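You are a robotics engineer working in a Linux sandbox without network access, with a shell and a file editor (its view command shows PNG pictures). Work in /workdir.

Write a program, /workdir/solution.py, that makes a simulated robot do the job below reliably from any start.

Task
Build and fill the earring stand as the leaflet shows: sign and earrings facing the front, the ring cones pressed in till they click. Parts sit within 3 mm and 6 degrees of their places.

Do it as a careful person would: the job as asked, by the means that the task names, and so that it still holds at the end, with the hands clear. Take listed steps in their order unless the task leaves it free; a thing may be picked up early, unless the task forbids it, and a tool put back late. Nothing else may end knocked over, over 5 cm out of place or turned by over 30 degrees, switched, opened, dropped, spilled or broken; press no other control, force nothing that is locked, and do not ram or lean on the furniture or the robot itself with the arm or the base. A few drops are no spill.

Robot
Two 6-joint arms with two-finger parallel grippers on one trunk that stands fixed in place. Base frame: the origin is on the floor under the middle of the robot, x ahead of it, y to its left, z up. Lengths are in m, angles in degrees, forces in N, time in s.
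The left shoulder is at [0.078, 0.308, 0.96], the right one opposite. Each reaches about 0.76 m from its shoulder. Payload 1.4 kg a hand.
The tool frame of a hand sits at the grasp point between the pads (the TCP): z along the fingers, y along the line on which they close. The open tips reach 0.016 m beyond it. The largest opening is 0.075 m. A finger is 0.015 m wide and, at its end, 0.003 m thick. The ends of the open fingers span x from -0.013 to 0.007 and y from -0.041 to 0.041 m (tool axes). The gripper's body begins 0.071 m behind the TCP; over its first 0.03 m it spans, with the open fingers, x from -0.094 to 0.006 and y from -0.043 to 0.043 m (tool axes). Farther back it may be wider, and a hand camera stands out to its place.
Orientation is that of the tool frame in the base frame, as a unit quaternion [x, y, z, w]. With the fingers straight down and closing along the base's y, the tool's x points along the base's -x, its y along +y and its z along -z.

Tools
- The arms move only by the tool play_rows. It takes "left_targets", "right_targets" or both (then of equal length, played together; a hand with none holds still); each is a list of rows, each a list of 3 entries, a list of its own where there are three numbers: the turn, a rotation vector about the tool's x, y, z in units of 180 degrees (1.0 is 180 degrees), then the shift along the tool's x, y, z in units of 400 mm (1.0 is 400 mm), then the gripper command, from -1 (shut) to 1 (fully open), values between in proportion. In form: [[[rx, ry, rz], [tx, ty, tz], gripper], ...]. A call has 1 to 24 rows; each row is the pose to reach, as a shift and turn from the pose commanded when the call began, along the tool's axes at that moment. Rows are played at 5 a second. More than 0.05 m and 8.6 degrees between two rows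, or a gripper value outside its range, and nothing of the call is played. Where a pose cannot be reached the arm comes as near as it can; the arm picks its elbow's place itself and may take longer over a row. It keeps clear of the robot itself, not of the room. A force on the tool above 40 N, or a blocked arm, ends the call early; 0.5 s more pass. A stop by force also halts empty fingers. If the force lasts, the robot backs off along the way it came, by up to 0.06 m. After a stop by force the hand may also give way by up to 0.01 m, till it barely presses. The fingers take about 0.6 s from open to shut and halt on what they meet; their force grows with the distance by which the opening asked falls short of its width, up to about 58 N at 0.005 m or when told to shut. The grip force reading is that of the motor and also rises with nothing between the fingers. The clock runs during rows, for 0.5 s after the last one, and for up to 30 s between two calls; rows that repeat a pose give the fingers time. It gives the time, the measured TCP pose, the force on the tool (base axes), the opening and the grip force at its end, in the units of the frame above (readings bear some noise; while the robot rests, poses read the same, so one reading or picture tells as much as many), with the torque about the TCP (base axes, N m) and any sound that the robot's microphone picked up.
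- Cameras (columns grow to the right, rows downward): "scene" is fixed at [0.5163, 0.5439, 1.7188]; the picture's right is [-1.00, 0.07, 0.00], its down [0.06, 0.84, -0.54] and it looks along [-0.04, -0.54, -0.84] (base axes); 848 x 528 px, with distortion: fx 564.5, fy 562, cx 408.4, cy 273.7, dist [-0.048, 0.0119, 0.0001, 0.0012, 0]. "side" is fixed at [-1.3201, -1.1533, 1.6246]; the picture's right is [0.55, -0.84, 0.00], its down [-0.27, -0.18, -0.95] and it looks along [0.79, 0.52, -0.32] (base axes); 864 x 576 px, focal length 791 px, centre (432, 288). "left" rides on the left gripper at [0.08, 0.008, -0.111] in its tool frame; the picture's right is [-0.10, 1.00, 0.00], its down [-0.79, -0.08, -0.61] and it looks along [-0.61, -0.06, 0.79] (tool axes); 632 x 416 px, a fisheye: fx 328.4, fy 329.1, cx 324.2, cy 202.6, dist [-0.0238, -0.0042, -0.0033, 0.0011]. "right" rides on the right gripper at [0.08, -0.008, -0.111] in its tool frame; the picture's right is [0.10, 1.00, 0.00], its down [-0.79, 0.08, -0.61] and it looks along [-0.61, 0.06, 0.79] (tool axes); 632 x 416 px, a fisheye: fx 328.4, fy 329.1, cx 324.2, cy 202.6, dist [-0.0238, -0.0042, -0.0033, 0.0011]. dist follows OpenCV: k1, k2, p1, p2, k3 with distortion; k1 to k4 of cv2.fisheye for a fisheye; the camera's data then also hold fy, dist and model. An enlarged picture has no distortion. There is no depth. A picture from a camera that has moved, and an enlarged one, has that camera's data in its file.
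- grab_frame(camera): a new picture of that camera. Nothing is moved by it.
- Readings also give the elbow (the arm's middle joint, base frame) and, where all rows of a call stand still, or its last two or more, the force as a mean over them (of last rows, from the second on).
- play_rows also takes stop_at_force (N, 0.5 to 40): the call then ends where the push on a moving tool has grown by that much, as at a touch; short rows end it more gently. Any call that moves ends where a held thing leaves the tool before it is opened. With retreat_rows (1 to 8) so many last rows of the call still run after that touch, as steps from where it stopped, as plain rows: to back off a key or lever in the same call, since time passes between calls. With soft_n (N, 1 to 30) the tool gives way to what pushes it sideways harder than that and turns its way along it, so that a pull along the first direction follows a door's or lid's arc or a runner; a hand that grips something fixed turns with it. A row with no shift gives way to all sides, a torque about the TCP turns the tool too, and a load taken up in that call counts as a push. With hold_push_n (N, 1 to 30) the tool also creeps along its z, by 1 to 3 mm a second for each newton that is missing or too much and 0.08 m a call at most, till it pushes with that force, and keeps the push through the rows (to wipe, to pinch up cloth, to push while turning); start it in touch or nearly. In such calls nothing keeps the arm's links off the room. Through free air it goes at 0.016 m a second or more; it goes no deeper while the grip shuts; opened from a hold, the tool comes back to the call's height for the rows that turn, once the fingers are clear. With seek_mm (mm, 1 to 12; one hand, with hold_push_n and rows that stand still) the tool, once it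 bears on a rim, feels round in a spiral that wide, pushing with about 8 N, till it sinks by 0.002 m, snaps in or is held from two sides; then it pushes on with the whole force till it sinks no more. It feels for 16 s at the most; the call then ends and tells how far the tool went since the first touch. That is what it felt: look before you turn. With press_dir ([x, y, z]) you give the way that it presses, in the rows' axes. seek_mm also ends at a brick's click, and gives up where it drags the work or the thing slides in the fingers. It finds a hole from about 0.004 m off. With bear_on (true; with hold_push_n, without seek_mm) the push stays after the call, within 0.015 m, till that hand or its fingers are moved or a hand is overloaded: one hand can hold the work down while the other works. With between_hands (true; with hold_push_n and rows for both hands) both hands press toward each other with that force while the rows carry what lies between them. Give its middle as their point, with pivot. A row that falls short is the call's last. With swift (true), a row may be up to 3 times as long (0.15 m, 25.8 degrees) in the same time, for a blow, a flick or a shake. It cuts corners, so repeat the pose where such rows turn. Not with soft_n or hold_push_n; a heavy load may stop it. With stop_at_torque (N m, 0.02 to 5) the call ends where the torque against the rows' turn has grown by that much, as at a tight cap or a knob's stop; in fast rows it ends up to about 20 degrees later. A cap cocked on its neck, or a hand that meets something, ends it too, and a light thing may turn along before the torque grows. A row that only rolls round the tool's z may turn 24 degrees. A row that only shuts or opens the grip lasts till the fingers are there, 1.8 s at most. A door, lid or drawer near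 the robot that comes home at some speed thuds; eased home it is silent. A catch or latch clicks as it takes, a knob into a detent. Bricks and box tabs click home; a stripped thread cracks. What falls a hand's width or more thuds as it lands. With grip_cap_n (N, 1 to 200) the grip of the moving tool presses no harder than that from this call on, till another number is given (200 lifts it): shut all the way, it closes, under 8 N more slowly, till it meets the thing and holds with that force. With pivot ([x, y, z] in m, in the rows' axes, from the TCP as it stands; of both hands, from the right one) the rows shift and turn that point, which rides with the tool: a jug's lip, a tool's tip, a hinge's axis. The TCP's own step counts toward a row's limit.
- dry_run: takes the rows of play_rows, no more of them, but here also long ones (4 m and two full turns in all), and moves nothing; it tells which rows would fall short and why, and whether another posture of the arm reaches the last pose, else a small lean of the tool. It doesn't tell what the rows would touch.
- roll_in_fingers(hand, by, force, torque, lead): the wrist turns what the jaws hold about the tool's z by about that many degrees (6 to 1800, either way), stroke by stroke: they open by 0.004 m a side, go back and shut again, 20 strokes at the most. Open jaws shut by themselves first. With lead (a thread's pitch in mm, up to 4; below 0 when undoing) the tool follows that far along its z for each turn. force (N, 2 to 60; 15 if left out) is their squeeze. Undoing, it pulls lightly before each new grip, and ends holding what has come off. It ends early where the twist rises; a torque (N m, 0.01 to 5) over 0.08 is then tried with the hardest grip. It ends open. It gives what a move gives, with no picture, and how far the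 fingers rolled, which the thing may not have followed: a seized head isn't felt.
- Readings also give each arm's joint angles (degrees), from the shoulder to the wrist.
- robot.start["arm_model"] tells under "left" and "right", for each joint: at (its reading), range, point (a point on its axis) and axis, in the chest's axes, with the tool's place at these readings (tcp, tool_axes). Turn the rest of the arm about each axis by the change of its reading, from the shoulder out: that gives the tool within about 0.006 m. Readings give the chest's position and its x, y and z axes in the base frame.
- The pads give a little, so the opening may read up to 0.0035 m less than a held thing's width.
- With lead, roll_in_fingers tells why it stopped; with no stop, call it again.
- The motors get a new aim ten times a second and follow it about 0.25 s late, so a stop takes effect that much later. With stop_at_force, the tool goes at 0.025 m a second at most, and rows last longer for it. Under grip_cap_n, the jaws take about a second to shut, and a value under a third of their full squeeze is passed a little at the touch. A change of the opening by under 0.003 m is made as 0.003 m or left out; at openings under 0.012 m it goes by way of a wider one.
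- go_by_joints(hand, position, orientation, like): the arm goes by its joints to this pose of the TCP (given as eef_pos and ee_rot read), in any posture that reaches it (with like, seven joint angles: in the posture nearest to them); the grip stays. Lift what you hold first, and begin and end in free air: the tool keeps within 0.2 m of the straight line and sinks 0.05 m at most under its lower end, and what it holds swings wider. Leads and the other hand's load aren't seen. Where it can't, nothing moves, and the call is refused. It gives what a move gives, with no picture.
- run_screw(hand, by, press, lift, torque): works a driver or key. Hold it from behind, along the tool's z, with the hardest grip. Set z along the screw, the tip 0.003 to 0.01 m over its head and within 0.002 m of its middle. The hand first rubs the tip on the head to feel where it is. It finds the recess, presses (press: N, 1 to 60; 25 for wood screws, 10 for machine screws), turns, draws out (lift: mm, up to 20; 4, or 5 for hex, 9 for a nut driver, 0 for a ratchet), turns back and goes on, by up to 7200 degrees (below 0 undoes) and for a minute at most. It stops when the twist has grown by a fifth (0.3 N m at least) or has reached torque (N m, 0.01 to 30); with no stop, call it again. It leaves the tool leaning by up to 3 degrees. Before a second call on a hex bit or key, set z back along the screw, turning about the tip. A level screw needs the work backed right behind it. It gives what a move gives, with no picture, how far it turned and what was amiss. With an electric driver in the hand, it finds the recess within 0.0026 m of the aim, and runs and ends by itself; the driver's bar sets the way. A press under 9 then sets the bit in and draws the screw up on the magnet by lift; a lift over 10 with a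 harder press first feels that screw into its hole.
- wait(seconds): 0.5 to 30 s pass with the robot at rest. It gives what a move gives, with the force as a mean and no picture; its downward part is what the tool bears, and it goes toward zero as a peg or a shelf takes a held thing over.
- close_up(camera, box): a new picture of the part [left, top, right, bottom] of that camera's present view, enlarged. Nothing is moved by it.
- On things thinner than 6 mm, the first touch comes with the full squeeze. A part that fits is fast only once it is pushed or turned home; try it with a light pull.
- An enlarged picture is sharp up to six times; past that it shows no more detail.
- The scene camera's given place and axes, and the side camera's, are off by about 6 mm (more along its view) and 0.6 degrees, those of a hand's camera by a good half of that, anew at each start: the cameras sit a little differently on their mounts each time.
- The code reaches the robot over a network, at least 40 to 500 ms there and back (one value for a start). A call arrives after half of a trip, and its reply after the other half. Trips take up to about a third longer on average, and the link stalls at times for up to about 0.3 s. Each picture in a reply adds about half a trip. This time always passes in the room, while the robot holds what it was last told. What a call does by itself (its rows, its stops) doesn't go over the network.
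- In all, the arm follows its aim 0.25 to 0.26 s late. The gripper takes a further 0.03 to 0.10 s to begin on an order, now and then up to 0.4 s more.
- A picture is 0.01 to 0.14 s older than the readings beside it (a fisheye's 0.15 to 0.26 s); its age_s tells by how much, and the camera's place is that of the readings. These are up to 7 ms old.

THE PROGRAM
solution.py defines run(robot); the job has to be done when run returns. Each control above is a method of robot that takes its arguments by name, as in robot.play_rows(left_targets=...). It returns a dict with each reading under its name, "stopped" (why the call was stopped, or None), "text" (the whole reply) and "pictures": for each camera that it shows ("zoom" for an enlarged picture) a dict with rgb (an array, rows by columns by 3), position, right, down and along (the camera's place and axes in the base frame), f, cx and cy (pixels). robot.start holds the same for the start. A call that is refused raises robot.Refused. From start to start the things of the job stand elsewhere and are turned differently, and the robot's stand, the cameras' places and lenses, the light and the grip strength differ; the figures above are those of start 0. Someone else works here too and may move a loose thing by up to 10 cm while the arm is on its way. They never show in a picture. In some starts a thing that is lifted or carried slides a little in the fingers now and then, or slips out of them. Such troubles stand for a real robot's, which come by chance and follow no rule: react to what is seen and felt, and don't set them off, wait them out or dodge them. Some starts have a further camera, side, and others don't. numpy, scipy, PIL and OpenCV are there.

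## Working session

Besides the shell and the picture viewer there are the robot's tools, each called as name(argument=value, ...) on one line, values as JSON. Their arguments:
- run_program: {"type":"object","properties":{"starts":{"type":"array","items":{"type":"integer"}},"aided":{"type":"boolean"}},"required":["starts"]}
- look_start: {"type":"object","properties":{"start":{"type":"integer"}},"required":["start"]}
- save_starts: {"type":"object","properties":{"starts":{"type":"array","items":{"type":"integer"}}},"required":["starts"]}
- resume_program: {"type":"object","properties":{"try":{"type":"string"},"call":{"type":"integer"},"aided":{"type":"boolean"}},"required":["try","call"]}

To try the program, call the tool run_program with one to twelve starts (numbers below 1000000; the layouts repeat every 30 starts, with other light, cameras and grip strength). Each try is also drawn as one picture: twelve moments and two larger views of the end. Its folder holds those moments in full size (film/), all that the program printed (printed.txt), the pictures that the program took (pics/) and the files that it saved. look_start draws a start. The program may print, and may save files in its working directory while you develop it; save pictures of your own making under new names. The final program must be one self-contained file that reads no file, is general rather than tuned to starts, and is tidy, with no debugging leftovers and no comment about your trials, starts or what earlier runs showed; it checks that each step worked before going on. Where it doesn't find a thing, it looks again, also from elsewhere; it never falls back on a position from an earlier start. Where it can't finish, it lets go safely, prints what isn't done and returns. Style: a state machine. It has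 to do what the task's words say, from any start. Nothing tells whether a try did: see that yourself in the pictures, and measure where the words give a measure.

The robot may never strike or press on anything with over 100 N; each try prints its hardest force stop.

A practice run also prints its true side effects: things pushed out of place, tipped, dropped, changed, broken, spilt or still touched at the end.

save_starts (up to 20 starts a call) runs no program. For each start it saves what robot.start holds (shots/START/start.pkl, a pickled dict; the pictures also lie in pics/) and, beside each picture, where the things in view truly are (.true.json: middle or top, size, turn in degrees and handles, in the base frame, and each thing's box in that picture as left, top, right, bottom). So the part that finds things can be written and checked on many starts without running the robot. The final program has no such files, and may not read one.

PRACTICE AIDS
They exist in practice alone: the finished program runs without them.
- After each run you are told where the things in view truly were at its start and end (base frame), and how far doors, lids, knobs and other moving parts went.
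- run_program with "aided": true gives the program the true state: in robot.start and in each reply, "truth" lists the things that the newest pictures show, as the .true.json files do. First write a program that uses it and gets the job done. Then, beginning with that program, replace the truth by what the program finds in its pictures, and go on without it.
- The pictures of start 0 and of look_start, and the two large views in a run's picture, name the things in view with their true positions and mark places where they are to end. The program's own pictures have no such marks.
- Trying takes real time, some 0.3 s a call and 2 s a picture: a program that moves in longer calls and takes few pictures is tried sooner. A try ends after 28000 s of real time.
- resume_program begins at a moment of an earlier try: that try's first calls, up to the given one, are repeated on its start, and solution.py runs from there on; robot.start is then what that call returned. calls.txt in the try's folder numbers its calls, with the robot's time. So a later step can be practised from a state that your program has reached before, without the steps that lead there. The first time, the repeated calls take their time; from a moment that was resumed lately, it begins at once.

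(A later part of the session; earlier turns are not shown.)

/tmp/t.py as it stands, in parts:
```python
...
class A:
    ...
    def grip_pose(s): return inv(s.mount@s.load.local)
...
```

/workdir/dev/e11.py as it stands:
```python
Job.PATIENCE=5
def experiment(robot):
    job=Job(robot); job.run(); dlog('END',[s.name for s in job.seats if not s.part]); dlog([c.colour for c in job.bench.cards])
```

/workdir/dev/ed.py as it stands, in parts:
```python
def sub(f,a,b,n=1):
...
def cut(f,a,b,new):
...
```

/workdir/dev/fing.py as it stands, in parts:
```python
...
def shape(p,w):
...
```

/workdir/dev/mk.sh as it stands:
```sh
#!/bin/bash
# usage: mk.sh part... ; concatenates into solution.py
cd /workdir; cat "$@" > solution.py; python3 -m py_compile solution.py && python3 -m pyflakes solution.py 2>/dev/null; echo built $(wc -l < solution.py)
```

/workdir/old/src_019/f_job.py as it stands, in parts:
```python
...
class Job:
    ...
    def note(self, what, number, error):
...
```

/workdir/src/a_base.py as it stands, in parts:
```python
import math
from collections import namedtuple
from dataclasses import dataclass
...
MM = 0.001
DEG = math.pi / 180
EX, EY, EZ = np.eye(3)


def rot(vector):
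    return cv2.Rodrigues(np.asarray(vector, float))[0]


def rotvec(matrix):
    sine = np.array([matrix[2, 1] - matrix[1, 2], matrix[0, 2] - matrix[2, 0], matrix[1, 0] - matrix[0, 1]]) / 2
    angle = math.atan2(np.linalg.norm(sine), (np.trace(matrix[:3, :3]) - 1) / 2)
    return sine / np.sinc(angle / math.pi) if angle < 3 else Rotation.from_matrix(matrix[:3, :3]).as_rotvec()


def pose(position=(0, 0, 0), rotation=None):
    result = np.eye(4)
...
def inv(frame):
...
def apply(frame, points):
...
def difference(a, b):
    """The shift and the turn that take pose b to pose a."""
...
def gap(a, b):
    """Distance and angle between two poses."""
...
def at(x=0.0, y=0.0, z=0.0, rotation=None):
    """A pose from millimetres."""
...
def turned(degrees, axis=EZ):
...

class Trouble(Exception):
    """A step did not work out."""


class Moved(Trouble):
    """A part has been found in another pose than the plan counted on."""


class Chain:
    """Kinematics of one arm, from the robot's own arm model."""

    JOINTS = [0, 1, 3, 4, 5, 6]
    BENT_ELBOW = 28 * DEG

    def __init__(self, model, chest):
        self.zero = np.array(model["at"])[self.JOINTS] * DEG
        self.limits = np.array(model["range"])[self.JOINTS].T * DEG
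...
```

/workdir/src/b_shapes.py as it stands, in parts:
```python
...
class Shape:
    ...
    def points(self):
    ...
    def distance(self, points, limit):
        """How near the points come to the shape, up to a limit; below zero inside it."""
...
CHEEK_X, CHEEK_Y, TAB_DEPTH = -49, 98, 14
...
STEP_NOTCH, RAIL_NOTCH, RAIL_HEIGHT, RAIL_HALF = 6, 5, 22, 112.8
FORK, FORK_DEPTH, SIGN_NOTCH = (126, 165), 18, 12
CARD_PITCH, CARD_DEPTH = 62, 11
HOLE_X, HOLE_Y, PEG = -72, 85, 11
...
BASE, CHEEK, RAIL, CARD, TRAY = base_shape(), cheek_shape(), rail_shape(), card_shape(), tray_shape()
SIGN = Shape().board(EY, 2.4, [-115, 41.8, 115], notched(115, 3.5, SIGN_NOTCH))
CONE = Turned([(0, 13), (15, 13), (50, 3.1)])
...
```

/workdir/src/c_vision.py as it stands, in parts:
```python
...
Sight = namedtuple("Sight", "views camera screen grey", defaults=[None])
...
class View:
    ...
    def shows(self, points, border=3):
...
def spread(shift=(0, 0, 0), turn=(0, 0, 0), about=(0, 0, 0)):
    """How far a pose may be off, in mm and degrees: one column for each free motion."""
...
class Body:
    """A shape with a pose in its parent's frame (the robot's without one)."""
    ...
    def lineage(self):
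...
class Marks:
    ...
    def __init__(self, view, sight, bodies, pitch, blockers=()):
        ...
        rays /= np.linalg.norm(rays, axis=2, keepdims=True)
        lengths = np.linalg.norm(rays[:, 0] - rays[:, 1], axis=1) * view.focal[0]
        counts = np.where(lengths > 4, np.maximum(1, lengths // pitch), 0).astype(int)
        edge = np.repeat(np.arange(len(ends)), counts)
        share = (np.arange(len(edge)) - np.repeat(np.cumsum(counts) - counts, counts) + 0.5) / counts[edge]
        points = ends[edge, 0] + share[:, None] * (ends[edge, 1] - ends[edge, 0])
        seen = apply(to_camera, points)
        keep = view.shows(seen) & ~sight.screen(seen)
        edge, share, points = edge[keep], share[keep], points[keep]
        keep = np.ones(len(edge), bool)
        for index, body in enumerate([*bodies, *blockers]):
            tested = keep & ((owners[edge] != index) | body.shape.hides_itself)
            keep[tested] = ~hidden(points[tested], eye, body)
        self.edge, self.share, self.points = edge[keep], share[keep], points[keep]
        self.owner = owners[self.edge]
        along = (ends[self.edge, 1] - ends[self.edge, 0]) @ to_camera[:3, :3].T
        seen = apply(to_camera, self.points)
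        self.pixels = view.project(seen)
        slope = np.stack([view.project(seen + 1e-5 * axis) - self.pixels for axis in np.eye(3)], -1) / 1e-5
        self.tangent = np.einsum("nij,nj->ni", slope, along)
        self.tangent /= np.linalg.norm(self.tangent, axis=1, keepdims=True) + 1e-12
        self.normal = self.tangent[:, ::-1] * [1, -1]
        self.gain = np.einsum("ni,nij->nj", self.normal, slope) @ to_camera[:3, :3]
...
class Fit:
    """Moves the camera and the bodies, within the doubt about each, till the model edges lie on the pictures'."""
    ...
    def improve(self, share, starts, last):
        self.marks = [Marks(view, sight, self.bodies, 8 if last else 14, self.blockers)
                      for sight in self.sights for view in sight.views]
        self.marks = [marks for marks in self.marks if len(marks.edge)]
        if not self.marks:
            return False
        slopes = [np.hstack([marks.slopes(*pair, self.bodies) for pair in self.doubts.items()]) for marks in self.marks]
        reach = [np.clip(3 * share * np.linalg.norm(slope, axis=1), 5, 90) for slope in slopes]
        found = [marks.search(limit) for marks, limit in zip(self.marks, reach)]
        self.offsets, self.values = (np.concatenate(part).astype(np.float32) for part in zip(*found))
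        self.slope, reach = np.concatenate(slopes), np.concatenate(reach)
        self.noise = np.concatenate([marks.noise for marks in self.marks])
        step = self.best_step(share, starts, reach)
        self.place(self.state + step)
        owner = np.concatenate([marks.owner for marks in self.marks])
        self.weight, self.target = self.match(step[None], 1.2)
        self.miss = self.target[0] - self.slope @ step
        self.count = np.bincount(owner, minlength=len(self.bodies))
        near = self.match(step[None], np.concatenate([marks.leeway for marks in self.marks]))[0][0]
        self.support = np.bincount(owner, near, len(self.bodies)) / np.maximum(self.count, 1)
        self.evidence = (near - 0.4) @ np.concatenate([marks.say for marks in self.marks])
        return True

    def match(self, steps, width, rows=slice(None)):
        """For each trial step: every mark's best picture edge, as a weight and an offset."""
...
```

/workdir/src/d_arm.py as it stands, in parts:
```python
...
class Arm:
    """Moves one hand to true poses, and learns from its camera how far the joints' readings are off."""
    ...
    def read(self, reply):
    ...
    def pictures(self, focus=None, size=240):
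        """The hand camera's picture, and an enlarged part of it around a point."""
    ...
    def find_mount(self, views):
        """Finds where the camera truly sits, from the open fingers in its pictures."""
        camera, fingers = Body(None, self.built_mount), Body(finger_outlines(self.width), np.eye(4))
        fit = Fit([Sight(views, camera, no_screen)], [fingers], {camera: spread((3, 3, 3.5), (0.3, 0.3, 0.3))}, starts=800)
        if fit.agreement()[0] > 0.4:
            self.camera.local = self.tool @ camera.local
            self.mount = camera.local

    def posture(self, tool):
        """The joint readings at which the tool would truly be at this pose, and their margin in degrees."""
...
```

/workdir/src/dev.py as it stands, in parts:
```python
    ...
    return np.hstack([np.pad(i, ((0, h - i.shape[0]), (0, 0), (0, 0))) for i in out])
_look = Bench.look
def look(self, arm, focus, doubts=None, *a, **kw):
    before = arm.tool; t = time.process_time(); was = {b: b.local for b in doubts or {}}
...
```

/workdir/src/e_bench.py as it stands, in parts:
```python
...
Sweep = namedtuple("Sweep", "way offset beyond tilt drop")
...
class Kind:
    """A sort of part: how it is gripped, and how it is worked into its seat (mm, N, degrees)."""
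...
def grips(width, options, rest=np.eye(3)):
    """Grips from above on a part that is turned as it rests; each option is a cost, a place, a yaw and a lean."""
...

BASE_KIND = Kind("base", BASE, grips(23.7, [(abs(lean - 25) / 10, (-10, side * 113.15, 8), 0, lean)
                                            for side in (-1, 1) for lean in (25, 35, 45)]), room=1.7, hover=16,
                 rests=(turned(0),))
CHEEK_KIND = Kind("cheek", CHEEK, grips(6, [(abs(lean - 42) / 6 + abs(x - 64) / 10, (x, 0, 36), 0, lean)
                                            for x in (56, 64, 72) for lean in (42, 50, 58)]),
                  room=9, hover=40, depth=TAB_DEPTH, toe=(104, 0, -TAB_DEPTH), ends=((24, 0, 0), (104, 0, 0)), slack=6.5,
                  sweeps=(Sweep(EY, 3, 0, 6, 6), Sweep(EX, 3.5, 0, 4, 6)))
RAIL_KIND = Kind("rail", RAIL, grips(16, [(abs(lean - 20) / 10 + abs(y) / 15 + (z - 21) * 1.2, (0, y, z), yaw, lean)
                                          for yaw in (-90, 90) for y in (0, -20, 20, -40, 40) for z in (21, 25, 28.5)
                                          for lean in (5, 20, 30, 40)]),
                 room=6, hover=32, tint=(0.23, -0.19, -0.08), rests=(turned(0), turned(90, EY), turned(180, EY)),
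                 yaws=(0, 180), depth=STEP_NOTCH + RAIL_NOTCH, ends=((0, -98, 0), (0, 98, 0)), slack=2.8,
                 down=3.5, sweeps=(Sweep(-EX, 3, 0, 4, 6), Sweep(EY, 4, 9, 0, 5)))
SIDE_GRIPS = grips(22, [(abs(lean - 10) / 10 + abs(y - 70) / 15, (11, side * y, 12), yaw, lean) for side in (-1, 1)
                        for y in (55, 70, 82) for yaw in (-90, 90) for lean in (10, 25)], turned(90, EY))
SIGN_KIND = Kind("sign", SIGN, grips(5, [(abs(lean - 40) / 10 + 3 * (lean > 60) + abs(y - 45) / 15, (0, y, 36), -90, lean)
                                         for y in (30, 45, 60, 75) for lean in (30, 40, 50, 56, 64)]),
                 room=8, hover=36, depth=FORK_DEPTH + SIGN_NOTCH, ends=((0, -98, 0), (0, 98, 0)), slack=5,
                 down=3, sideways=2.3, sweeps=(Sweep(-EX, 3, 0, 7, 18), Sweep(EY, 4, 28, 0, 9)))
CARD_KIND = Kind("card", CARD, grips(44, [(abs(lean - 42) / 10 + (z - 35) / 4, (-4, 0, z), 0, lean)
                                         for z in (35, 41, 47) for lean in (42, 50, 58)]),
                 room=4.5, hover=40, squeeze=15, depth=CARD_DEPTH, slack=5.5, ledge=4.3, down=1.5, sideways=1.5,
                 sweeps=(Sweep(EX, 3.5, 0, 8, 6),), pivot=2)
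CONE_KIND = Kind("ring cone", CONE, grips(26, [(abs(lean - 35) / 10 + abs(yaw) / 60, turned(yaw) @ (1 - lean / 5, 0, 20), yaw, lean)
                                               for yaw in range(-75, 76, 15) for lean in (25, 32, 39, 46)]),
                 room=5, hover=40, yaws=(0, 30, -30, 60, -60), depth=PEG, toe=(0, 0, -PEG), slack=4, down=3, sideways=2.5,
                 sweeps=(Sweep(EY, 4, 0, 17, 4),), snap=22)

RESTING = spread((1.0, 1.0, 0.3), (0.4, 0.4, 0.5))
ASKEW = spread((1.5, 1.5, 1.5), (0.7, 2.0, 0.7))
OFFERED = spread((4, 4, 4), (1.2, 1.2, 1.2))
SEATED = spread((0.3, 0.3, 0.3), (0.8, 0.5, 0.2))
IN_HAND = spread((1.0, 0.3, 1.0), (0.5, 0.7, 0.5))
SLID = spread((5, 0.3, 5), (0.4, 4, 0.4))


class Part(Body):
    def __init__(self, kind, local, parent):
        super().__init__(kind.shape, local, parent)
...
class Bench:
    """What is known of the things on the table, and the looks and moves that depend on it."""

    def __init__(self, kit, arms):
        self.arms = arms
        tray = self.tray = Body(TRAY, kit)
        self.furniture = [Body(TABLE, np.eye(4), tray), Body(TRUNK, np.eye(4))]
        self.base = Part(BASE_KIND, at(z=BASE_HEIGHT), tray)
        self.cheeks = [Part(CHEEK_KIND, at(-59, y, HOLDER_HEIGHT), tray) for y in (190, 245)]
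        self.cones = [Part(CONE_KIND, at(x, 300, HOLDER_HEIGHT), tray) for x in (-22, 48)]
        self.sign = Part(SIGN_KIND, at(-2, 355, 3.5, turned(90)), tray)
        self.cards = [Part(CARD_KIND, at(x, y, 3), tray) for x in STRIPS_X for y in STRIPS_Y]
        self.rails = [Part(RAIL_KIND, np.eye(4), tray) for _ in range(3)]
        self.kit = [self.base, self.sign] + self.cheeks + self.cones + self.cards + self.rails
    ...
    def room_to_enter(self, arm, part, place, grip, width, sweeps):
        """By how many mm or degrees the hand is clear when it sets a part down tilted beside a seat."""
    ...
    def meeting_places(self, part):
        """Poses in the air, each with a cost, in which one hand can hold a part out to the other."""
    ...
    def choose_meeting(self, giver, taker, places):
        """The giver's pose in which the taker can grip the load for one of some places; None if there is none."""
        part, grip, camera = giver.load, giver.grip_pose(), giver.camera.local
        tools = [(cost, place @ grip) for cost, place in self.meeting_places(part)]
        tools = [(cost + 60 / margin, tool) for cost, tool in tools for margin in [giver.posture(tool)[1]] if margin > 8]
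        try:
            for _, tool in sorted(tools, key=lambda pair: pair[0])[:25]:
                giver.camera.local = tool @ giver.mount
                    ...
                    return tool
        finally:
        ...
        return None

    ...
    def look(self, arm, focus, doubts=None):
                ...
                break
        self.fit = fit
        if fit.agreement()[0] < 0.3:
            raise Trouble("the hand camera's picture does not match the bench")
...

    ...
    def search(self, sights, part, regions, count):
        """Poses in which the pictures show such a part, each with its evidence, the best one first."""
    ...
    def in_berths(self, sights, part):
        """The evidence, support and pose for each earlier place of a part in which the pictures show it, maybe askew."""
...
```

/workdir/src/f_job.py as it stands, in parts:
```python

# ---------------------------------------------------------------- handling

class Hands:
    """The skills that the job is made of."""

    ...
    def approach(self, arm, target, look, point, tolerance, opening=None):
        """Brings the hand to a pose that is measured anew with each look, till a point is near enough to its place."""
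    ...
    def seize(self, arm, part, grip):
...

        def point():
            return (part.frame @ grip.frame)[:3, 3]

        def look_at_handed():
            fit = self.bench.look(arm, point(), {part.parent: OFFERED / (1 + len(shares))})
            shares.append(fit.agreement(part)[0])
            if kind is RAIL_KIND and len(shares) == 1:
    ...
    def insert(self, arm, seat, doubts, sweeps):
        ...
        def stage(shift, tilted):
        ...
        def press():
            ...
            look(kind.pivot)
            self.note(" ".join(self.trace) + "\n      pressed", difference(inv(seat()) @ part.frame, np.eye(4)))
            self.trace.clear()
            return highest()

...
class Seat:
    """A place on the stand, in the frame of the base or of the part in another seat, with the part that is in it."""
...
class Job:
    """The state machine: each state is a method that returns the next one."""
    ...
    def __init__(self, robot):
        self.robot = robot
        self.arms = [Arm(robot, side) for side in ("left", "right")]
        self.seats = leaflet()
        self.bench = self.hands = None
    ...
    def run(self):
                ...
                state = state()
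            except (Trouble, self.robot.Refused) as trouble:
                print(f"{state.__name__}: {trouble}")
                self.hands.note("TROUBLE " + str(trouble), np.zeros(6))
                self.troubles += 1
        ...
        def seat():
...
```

View /tmp/a.png

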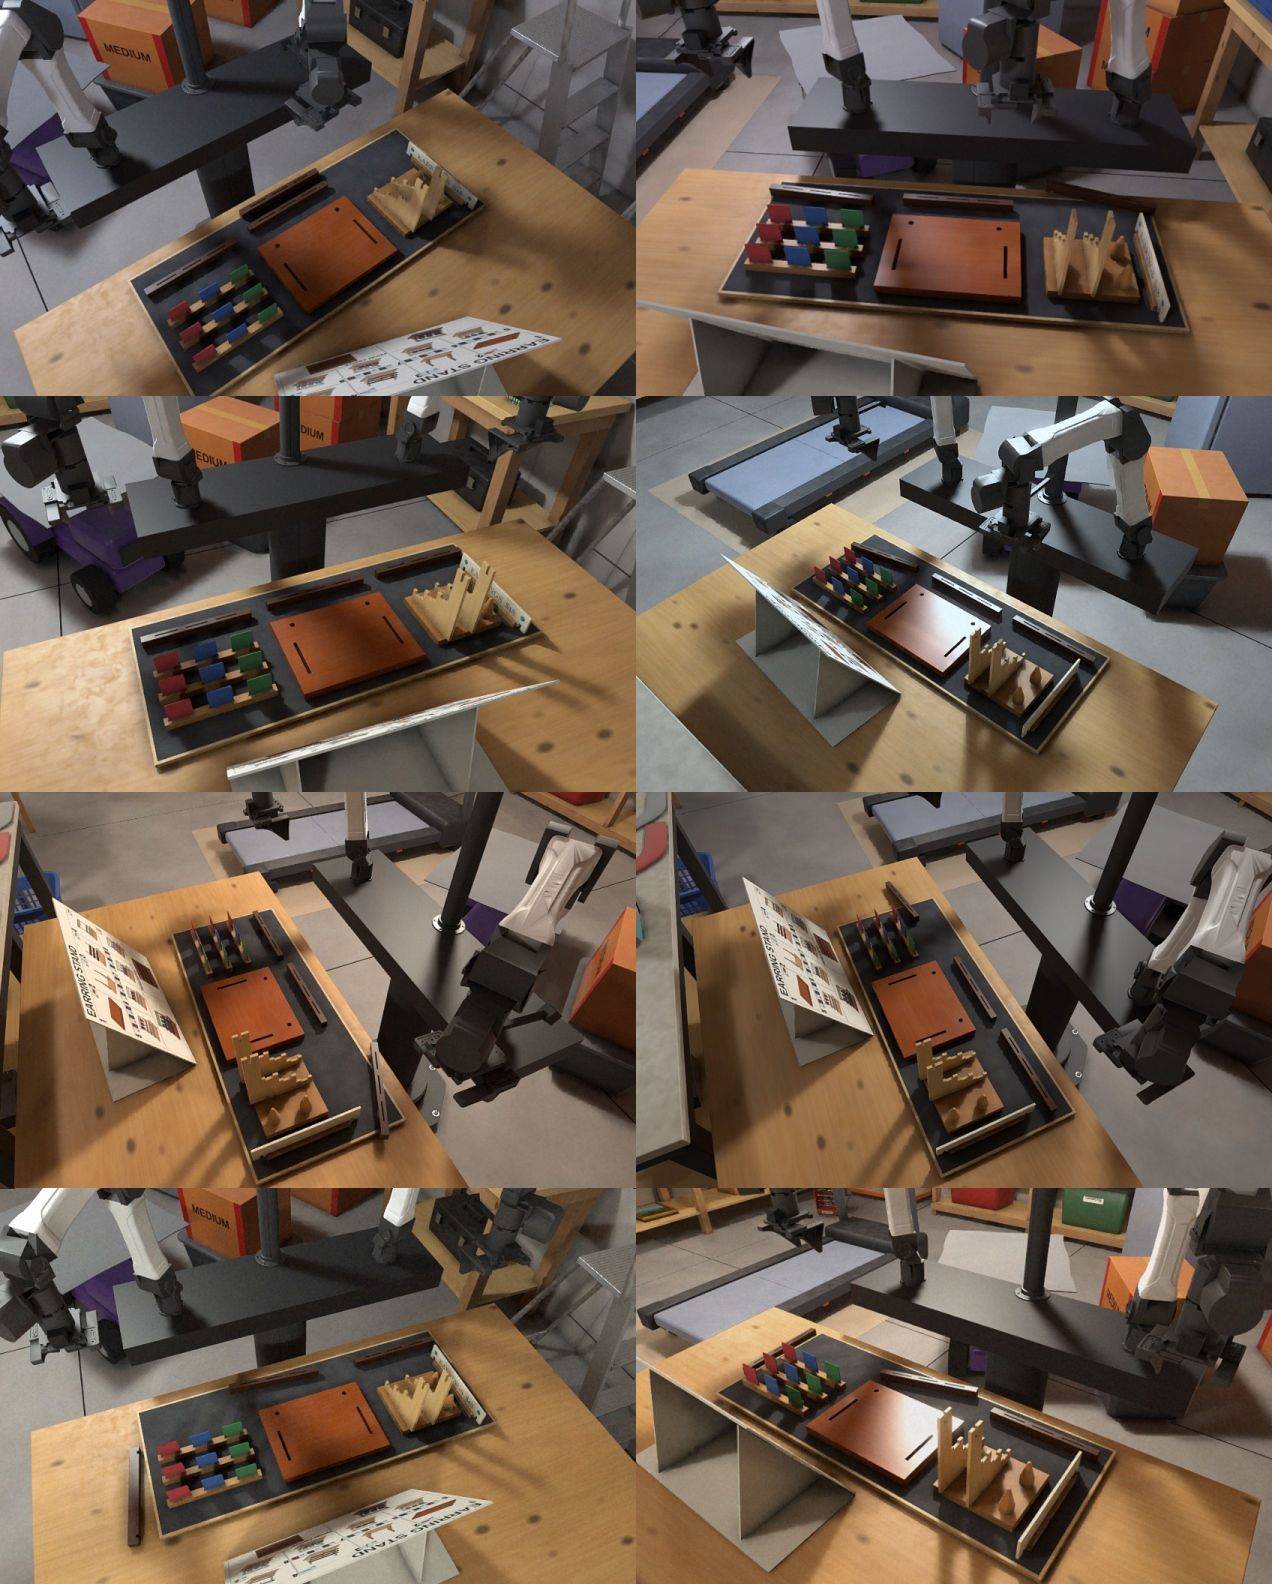

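```bash
cd /workdir; cat dev/ed.py; cat > /tmp/p.py <<'E'
exec(open('/workdir/dev/ed.py').read())
sub('a_base.py','import math\nfrom collections','''"""Builds the earring stand and fills it as its leaflet shows.

The kit's shapes are fitted to the edges in the cameras' pictures. That tells where the parts are, how they sit in the
fingers and where the hands truly are. Each part is set down tilted beside its seat, slid till it catches, righted and
pressed home, and is then checked in a new picture. Job, at the end of the file, is the state machine that leads it all.
"""

import math
from collections''')
sub('a_base.py','''EX, EY, EZ = np.eye(3)

''','''EX, EY, EZ = np.eye(3)


class Trouble(Exception):
    """A step did not work out."""


class Moved(Trouble):
    """A part has been found in another pose than the plan counted on."""


# ---------------------------------------------------------------- poses and kinematics

''')
sub('a_base.py','''class Trouble(Exception):
    """A step did not work out."""


class Moved(Trouble):
    """A part has been found in another pose than the plan counted on."""


class Chain''','class Chain')
sub('d_arm.py','''        fit = Fit([Sight(views, camera, no_screen)], [fingers], {camera: spread((3, 3, 3.5), (0.3, 0.3, 0.3))}, starts=800)
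''','''        doubts = {camera: spread((3, 3, 3.5), (0.3, 0.3, 0.3))}
        fit = Fit([Sight(views, camera, no_screen)], [fingers], doubts, starts=800)
''')
cut('e_bench.py','BASE_KIND = Kind(','RESTING = ','''BASE_KIND = Kind(
    "base", BASE,
    grips(23.7, [(abs(lean - 25) / 10, (-10, side * 113.15, 8), 0, lean) for side in (-1, 1) for lean in (25, 35, 45)]),
    room=1.7, hover=16, rests=(turned(0),))
CHEEK_KIND = Kind(
    "cheek", CHEEK,
    grips(6, [(abs(lean - 42) / 6 + abs(x - 64) / 10, (x, 0, 36), 0, lean)
              for x in (56, 64, 72) for lean in (42, 50, 58)]),
    room=9, hover=40, depth=TAB_DEPTH, toe=(104, 0, -TAB_DEPTH), ends=((24, 0, 0), (104, 0, 0)), slack=6.5,
    sweeps=(Sweep(EY, 3, 0, 6, 6), Sweep(EX, 3.5, 0, 4, 6)))
RAIL_KIND = Kind(
    "rail", RAIL,
    grips(16, [(abs(lean - 20) / 10 + abs(y) / 15 + (z - 21) * 1.2, (0, y, z), yaw, lean)
               for yaw in (-90, 90) for y in (0, -20, 20, -40, 40) for z in (21, 25, 28.5) for lean in (5, 20, 30, 40)]),
    room=6, hover=32, tint=(0.23, -0.19, -0.08), rests=(turned(0), turned(90, EY), turned(180, EY)), yaws=(0, 180),
    depth=STEP_NOTCH + RAIL_NOTCH, ends=((0, -CHEEK_Y, 0), (0, CHEEK_Y, 0)), slack=2.8, down=3.5,
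    sweeps=(Sweep(-EX, 3, 0, 4, 6), Sweep(EY, 4, 9, 0, 5)))
SIGN_KIND = Kind(
    "sign", SIGN,
    grips(5, [(abs(lean - 40) / 10 + 3 * (lean > 60) + abs(y - 45) / 15, (0, y, 36), -90, lean)
              for y in (30, 45, 60, 75) for lean in (30, 40, 50, 56, 64)]),
    room=8, hover=36, depth=FORK_DEPTH + SIGN_NOTCH, ends=((0, -CHEEK_Y, 0), (0, CHEEK_Y, 0)), slack=5, down=3,
    sideways=2.3, sweeps=(Sweep(-EX, 3, 0, 7, 18), Sweep(EY, 4, 28, 0, 9)))
CARD_KIND = Kind(
    "card", CARD,
    grips(44, [(abs(lean - 42) / 10 + (z - 35) / 4, (-4, 0, z), 0, lean) for z in (35, 41, 47) for lean in (42, 50, 58)]),
    room=4.5, hover=40, squeeze=15, depth=CARD_DEPTH, slack=5.5, ledge=4.3, down=1.5, sideways=1.5,
    sweeps=(Sweep(EX, 3.5, 0, 8, 6),), pivot=2)
CONE_KIND = Kind(
    "ring cone", CONE,
    grips(26, [(abs(lean - 35) / 10 + abs(yaw) / 60, turned(yaw) @ (1 - lean / 5, 0, 20), yaw, lean)
               for yaw in range(-75, 76, 15) for lean in (25, 32, 39, 46)]),
    room=5, hover=40, yaws=(0, 30, -30, 60, -60), depth=PEG, toe=(0, 0, -PEG), slack=4, down=3, sideways=2.5,
    sweeps=(Sweep(EY, 4, 0, 17, 4),), snap=22)
SIDE_GRIPS = grips(22, [(abs(lean - 10) / 10 + abs(y - 70) / 15, (11, side * y, 12), yaw, lean) for side in (-1, 1)
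                        for y in (55, 70, 82) for yaw in (-90, 90) for lean in (10, 25)], turned(90, EY))

''')
E
python3 /tmp/p.py; grep -n "RESTING = " -B3 -A3 src/e_bench.py; for f in $(cat dev/core); do awk -v f=$f 'length>120{print f":"FNR": "length": "$0}' $f; done
```

```text
def sub(f,a,b,n=1):
    f='/workdir/src/'+f if not f.startswith('dev/') else '/workdir/'+f
    s=open(f).read(); assert a in s,(f,a); open(f,'w').write(s.replace(a,b,n))
def cut(f,a,b,new):
    f='/workdir/src/'+f; s=open(f).read(); i=s.index(a); j=s.index(b,i+1) if b else len(s); open(f,'w').write(s[:i]+new+s[j:])
94-SIDE_GRIPS = grips(22, [(abs(lean - 10) / 10 + abs(y - 70) / 15, (11, side * y, 12), yaw, lean) for side in (-1, 1)
95-                        for y in (55, 70, 82) for yaw in (-90, 90) for lean in (10, 25)], turned(90, EY))
96-
97:RESTING = spread((1.0, 1.0, 0.3), (0.4, 0.4, 0.5))
98-ASKEW = spread((1.5, 1.5, 1.5), (0.7, 2.0, 0.7))
99-OFFERED = spread((4, 4, 4), (1.2, 1.2, 1.2))
100-SEATED = spread((0.3, 0.3, 0.3), (0.8, 0.5, 0.2))
src/e_bench.py:73: 121:                for yaw in (-90, 90) for y in (0, -20, 20, -40, 40) for z in (21, 25, 28.5) for lean in (5, 20, 30, 40)]),
src/e_bench.py:85: 122:     grips(44, [(abs(lean - 42) / 10 + (z - 35) / 4, (-4, 0, z), 0, lean) for z in (35, 41, 47) for lean in (42, 50, 58)]),
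src/e_bench.py:227: 123:                 entry = max(self.room_to_enter(arm, part, place, grip.frame, grip.width, way) for way in part.kind.tactics)
src/e_bench.py:240: 123:         return [(abs(tilt) / 45 + abs(y) / 100 + abs(x - 380) / 50, at(x, y, 950, turned(yaw) @ turned(tilt, EY)) @ middle)
src/e_bench.py:241: 126:                 for x in (340, 380, 420) for y in (-70, 0, 70) for yaw in range(0, 360, 45) for tilt in (-40, -20, 0, 20, 40)]
src/e_bench.py:247: 121:         tools = [(cost + 60 / margin, tool) for cost, tool in tools for margin in [giver.posture(tool)[1]] if margin > 8]
src/e_bench.py:286: 121:         return [place for place in places if all(other is part or gap(place, other.frame)[0] > 15 * MM for other in kin)]
src/e_bench.py:321: 125:         for lift, back in ((0, 0), (40, 0), (80, 0), (120, 0), (160, 0), (60, 90), (200, 0), (130, 90), (250, 0), (220, 90)):
src/e_bench.py:390: 127:         riders = [Body(other.shape, inv(part.frame) @ other.frame, probe) for other in self.kit if part in other.lineage()[1:]]
src/e_bench.py:396: 127:         distances = [part.shape.distance(apply(inv(part.frame), middles), 25 * MM) for part in self.parts if part.kind is kind]
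src/e_bench.py:400: 125:         """Where in a region of the tray's frame a picture has the outline of such a part: level frames and poses on them."""
src/e_bench.py:472: 121:             found = [(evidence, self.tray, frame) for evidence, frame in lying[part.kind]] + self.in_berths(sights, part)
src/e_bench.py:482: 121:         """The evidence, support and pose for each earlier place of a part in which the pictures show it, maybe askew."""
src/f_job.py:86: 123:         self.approach(arm, lambda: part.frame @ at(*grip.up * kind.hover) @ grip.frame, look_at_handed if handed else look,
src/f_job.py:238: 122:         self.approach(arm, lambda: stage(start + 5 * EZ, sweeps) @ arm.grip_pose(), look, lambda: apply(seat(), toe), 1.3)
src/f_job.py:303: 130:     cards = [Seat(f"{colour} card of the {name} row", CARD_KIND, at(0, slot * CARD_PITCH, RAIL_HEIGHT - CARD_DEPTH), rail, colour)
src/f_job.py:386: 127:         if leeway == 1 or np.abs(off[:3, 3]).max() > 2.5 * MM: self.hands.note("sits " + seat.name, difference(off, np.eye(4)))
src/f_job.py:423: 178:         self.hands.note("===== %s %s %s %s" % (self.then.__name__, part.name, self.arm.side, self.grip.frame[:3, 2]), np.r_[self.place[:3, 3], self.grip.frame[:3, 3] / MM * DEG])
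src/f_job.py:431: 122:         rails = [rail for rail in bench.rails if lane.shape.distance(apply(inv(place) @ rail.frame, RAIL.points), MM) < 0]
src/f_job.py:492: 123:         self.hands.note("===== take %s" % choice[1].frame[:3, 2], np.r_[meeting[:3, 3], choice[1].frame[:3, 3] / MM * DEG])
```

```bash
cd /workdir; cat > /tmp/p.py <<'E'
exec(open('/workdir/dev/ed.py').read())
B='e_bench.py'; J='f_job.py'
sub(B,'''(0, y, z), yaw, lean)
               for yaw in (-90, 90) for y in (0, -20, 20, -40, 40) for z in (21, 25, 28.5) for lean in (5, 20, 30, 40)]),''','''(0, y, z), yaw, lean) for yaw in (-90, 90)
               for y in (0, -20, 20, -40, 40) for z in (21, 25, 28.5) for lean in (5, 20, 30, 40)]),''')
sub(B,'''(-4, 0, z), 0, lean) for z in (35, 41, 47) for lean in (42, 50, 58)]),''','''(-4, 0, z), 0, lean)
               for z in (35, 41, 47) for lean in (42, 50, 58)]),''')
sub(B,'''                entry = max(self.room_to_enter(arm, part, place, grip.frame, grip.width, way) for way in part.kind.tactics)
''','''                entry = max(self.room_to_enter(arm, part, place, grip.frame, grip.width, sweeps)
                            for sweeps in part.kind.tactics)
''')
sub(B,'''        return [(abs(tilt) / 45 + abs(y) / 100 + abs(x - 380) / 50, at(x, y, 950, turned(yaw) @ turned(tilt, EY)) @ middle)
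                for x in (340, 380, 420) for y in (-70, 0, 70) for yaw in range(0, 360, 45) for tilt in (-40, -20, 0, 20, 40)]
''','''        return [(abs(tilt) / 45 + abs(y) / 100 + abs(x - 380) / 50,
                 at(x, y, 950, turned(yaw) @ turned(tilt, EY)) @ middle)
                for x, y, yaw, tilt in product((340, 380, 420), (-70, 0, 70), range(0, 360, 45), range(-40, 41, 20))]
''')
sub(B,'''        tools = [(cost, place @ grip) for cost, place in self.meeting_places(part)]
        tools = [(cost + 60 / margin, tool) for cost, tool in tools for margin in [giver.posture(tool)[1]] if margin > 8]
''','''        tools = [(cost, place @ grip, giver.posture(place @ grip)[1]) for cost, place in self.meeting_places(part)]
        tools = [(cost + 60 / margin, tool) for cost, tool, margin in tools if margin > 8]
''')
sub(B,'''        return [place for place in places if all(other is part or gap(place, other.frame)[0] > 15 * MM for other in kin)]
''','''        taken = [other.frame for other in kin if other is not part]
        return [place for place in places if all(gap(place, frame)[0] > 15 * MM for frame in taken)]
''')
sub(B,'''        for lift, back in ((0, 0), (40, 0), (80, 0), (120, 0), (160, 0), (60, 90), (200, 0), (130, 90), (250, 0), (220, 90)):
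''','''        for lift, back in self.WAYS:
''')
sub(B,'''    """What is known of the things on the table, and the looks and moves that depend on it."""

''','''    """What is known of the things on the table, and the looks and moves that depend on it."""

    WAYS = (0, 0), (40, 0), (80, 0), (120, 0), (160, 0), (60, 90), (200, 0), (130, 90), (250, 0), (220, 90)

''')
sub(B,'''        riders = [Body(other.shape, inv(part.frame) @ other.frame, probe) for other in self.kit if part in other.lineage()[1:]]
''','''        riders = [Body(other.shape, inv(part.frame) @ other.frame, probe)
                  for other in self.kit if part in other.lineage()[1:]]
''')
sub(B,'''        distances = [part.shape.distance(apply(inv(part.frame), middles), 25 * MM) for part in self.parts if part.kind is kind]
''','''        distances = [part.shape.distance(apply(inv(part.frame), middles), 25 * MM)
                     for part in self.parts if part.kind is kind]
''')
sub(B,'''"""Where in a region of the tray's frame a picture has the outline of such a part: level frames and poses on them."""''','''"""Where a picture has such a part's outline in a region of the tray's frame: level frames and poses on them."""''')
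sub(B,'''            found = [(evidence, self.tray, frame) for evidence, frame in lying[part.kind]] + self.in_berths(sights, part)
''','''            found = [(evidence, self.tray, frame) for evidence, frame in lying[part.kind]]
            found += self.in_berths(sights, part)
''')
sub(B,'''"""The evidence, support and pose for each earlier place of a part in which the pictures show it, maybe askew."""''','''"""Evidence, support and pose for each earlier place of a part in which the pictures show it, maybe askew."""''')
sub(B,'''        self.fit = fit
''','')
sub(J,'''        def point():
            return (part.frame @ grip.frame)[:3, 3]
''','''        def point():
            return (part.frame @ grip.frame)[:3, 3]

        def hover():
            return part.frame @ at(*grip.up * kind.hover) @ grip.frame
''')
sub(J,'''        self.approach(arm, lambda: part.frame @ at(*grip.up * kind.hover) @ grip.frame, look_at_handed if handed else look,
                      point, min(2.0, kind.room / 2), grip.width + 2 * kind.room)
''','''        self.approach(arm, hover, look_at_handed if handed else look, point, min(2.0, kind.room / 2),
                      grip.width + 2 * kind.room)
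''')
sub(J,'''        self.approach(arm, lambda: stage(start + 5 * EZ, sweeps) @ arm.grip_pose(), look, lambda: apply(seat(), toe), 1.3)
''','''        self.approach(arm, lambda: stage(start + 5 * EZ, sweeps) @ arm.grip_pose(), look, lambda: apply(seat(), toe),
                      tolerance=1.3)
''')
sub(J,'''    cards = [Seat(f"{colour} card of the {name} row", CARD_KIND, at(0, slot * CARD_PITCH, RAIL_HEIGHT - CARD_DEPTH), rail, colour)
             for rail, name in zip(rails, CARD_ROWS) for slot, colour in zip((-1, 0, 1), CARD_ROWS[name])]
''','''    slots = [at(0, place * CARD_PITCH, RAIL_HEIGHT - CARD_DEPTH) for place in (-1, 0, 1)]
    cards = [Seat(f"{colour} card of the {name} row", CARD_KIND, slot, rail, colour)
             for rail, name in zip(rails, CARD_ROWS) for slot, colour in zip(slots, CARD_ROWS[name])]
''')
sub(J,'''        rails = [rail for rail in bench.rails if lane.shape.distance(apply(inv(place) @ rail.frame, RAIL.points), MM) < 0]
''','''        rails = [rail for rail in bench.rails
                 if lane.shape.distance(apply(inv(place) @ rail.frame, RAIL.points), MM) < 0]
''')
sub(J,'''# ---------------------------------------------------------------- handling

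class''','''# ---------------------------------------------------------------- handling


class''')
sub(J,'''            self.note(" ".join(self.trace) + "\\n      pressed", difference(inv(seat()) @ part.frame, np.eye(4)))
''','''            self.note(" ".join(self.trace) + "\\n      pressed", difference(inv(seat()) @ part.frame, np.eye(4)))
''')
# the dev wrapper finds the fit by itself
sub('dev.py','''_look = Bench.look
''','''_fs = Bench.fit_sight
def fit_sight(self, *a):
    r = _fs(self, *a); self.fit = r[1]; return r
Bench.fit_sight = fit_sight
_look = Bench.look
''')
E
python3 /tmp/p.py
cat > dev/final.py <<'E'
# builds the final file: the core without the development notes
import re,ast,sys
src=''.join(open('/workdir/'+f).read() for f in open('/workdir/dev/core').read().split())
out=[l for l in src.split('\n') if not re.search(r'\.note\(|self\.trace',l)]
txt='\n'.join(out).rstrip('\n')+'\n\n\ndef run(robot):\n    Job(robot).run()\n'
open(sys.argv[1],'w').write(txt); tree=ast.parse(txt)
for i,l in enumerate(txt.split('\n'),1):
    if len(l)>120: print('long',i,len(l))
names=re.findall(r'[A-Za-z_]\w*',txt)
import collections; c=collections.Counter(names)
defs=set()
for n in ast.walk(tree):
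    if isinstance(n,(ast.FunctionDef,ast.ClassDef)): defs.add(n.name)
    if isinstance(n,ast.Name) and isinstance(n.ctx,ast.Store): defs.add(n.id)
    if isinstance(n,ast.Attribute) and isinstance(n.ctx,ast.Store): defs.add(n.attr)
    if isinstance(n,ast.alias): defs.add(n.asname or n.name)
    if isinstance(n,ast.arg): defs.add(n.arg)
print('used once:',[d for d in defs if c[d]<2])
loads={n.attr for n in ast.walk(tree) if isinstance(n,ast.Attribute) and isinstance(n.ctx,ast.Load)}
print('attrs never read:',{n.attr for n in ast.walk(tree) if isinstance(n,ast.Attribute) and isinstance(n.ctx,ast.Store)}-loads)
for f in ast.walk(tree):
    if isinstance(f,ast.FunctionDef):
        st={n.id for n in ast.walk(f) if isinstance(n,ast.Name) and isinstance(n.ctx,ast.Store)}|{a.arg for a in f.args.args}
        ld={n.id for n in ast.walk(f) if isinstance(n,ast.Name) and isinstance(n.ctx,ast.Load)}
        if st-ld-{'_','self'}: print('unused in',f.name,st-ld-{'_','self'})
print(len(txt.split('\n')),'lines')
E
python3 dev/final.py /tmp/final.py
```

```text
used once: []
attrs never read: {'weight', 'miss', 'share'}
unused in outline {'eye'}
2043 lines
```

```bash
cd /workdir; cat > /tmp/p.py <<'E'
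exec(open('/workdir/dev/ed.py').read())
V='c_vision.py'
sub(V,'''        self.weight, self.target = self.match(step[None], 1.2)
        self.miss = self.target[0] - self.slope @ step
''','')
sub(V,'''        edge, share, points = edge[keep], share[keep], points[keep]
''','''        edge, points = edge[keep], points[keep]
''')
sub(V,'''        self.edge, self.share, self.points = edge[keep], share[keep], points[keep]
''','''        self.edge, self.points = edge[keep], points[keep]
''')
sub('dev.py','''_fs = Bench.fit_sight
''','''_bs = Fit.best_step
def best_step(self, *a):
    step = _bs(self, *a); self.weight, self.target = self.match(step[None], 1.2); self.miss = self.target[0] - self.slope @ step; return step
Fit.best_step = best_step
_fs = Bench.fit_sight
''')
sub('f_job.py','''            except (Trouble, self.robot.Refused) as trouble:
                print(f"{state.__name__}: {trouble}")
''','''            except self.faults as trouble:
                print(f"{state.__name__}: {trouble}")
''')
sub('f_job.py','''            except (Trouble, self.robot.Refused) as trouble:
                print(f"give_up''','''            except self.faults as trouble:
                print(f"give_up''')
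sub('f_job.py','''        self.robot = robot
        self.arms = [Arm(robot, side) for side in ("left", "right")]
''','''        self.robot, self.faults = robot, (Trouble, robot.Refused, np.linalg.LinAlgError)
        self.arms = [Arm(robot, side) for side in ("left", "right")]
''')
E
python3 /tmp/p.py; python3 dev/final.py /tmp/final.py; grep -n "self.tangent\|self.pixels" src/*.py | head -3; dev/mk.sh $(cat dev/core) src/dev.py dev/e11.py; mkdir -p old/src_034; cp src/*.py old/src_034/; cat dev/t_all.py | head -30
```

```text
used once: []
attrs never read: set()
unused in outline {'eye'}
2041 lines
src/c_vision.py:150:        self.pixels = view.project(seen)
src/c_vision.py:151:        slope = np.stack([view.project(seen + 1e-5 * axis) - self.pixels for axis in np.eye(3)], -1) / 1e-5
src/c_vision.py:152:        self.tangent = np.einsum("nij,nj->ni", slope, along)
built 2134
__name__='x'
exec(open('/workdir/dev/t_ho.py').read())
rng=np.random.default_rng(int(sys.argv[1]))
for s in map(int,sys.argv[2].split(',')):
  for err in ((12,-6,-2.5),(12,6,2.5),(3,0,0)):
    job,b,T=setup(s); b.base.rest_on(b.tray,job.working_place()@at(err[0]*(job.working_place()[0,3]<b.base.frame[0,3]-.02),err[1],0,turned(err[2])))
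    for r,(c,yaw,_) in zip(b.rails,[((-157,330,11),-90,0),((-175,-300,11),-90,0),((-132,-300,11),-90,0)]): put(b,r,c,yaw,0)
    for c,col in zip(b.cards,['red','blue','green']*3): c.colour=col
    out=[]; t=time.time()
    for seat in job.seats:
        place=job.support_of(seat).frame@seat.local; used=[x.part for x in job.seats]; ch=None
        for part in b.parts:
            if seat.takes(part) and part not in used:
                ch=b.choose_grip(job.arms,part,[(0,place)]); last=part
                if ch: break
        part=last
        if ch:
            arm,grip,_=ch; r=b.room_for(arm,part,place@grip.frame,grip.width+2*part.kind.room,part.kind.snap)
            e=[b.room_to_enter(arm,part,place,grip.frame,grip.width,w) for w in part.kind.tactics]
            extra={'sign':'y%.0f'%(grip.frame[1,3]/MM),'ring cone':'Y%.0f e%.0f/%.0f'%(math.atan2(grip.frame[1,2],grip.frame[0,2])/DEG,*e)}.get(part.name,'')
            if part.name!='card' or min(r,max(e))<3: out.append('%s %s%.0f%s r%.0f'%(part.name[:4],arm.side[0],math.acos(-grip.frame[2,2])/DEG,extra,min(r,max(e))))
        else: out.append('NONE '+seat.name)
        part.rest_on(job.support_of(seat),place); seat.part=part
    print(s,err,(b.base.frame[:2,3]/MM).round(),'|'.join(out),'%.0fs'%(time.time()-t),flush=True)
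```

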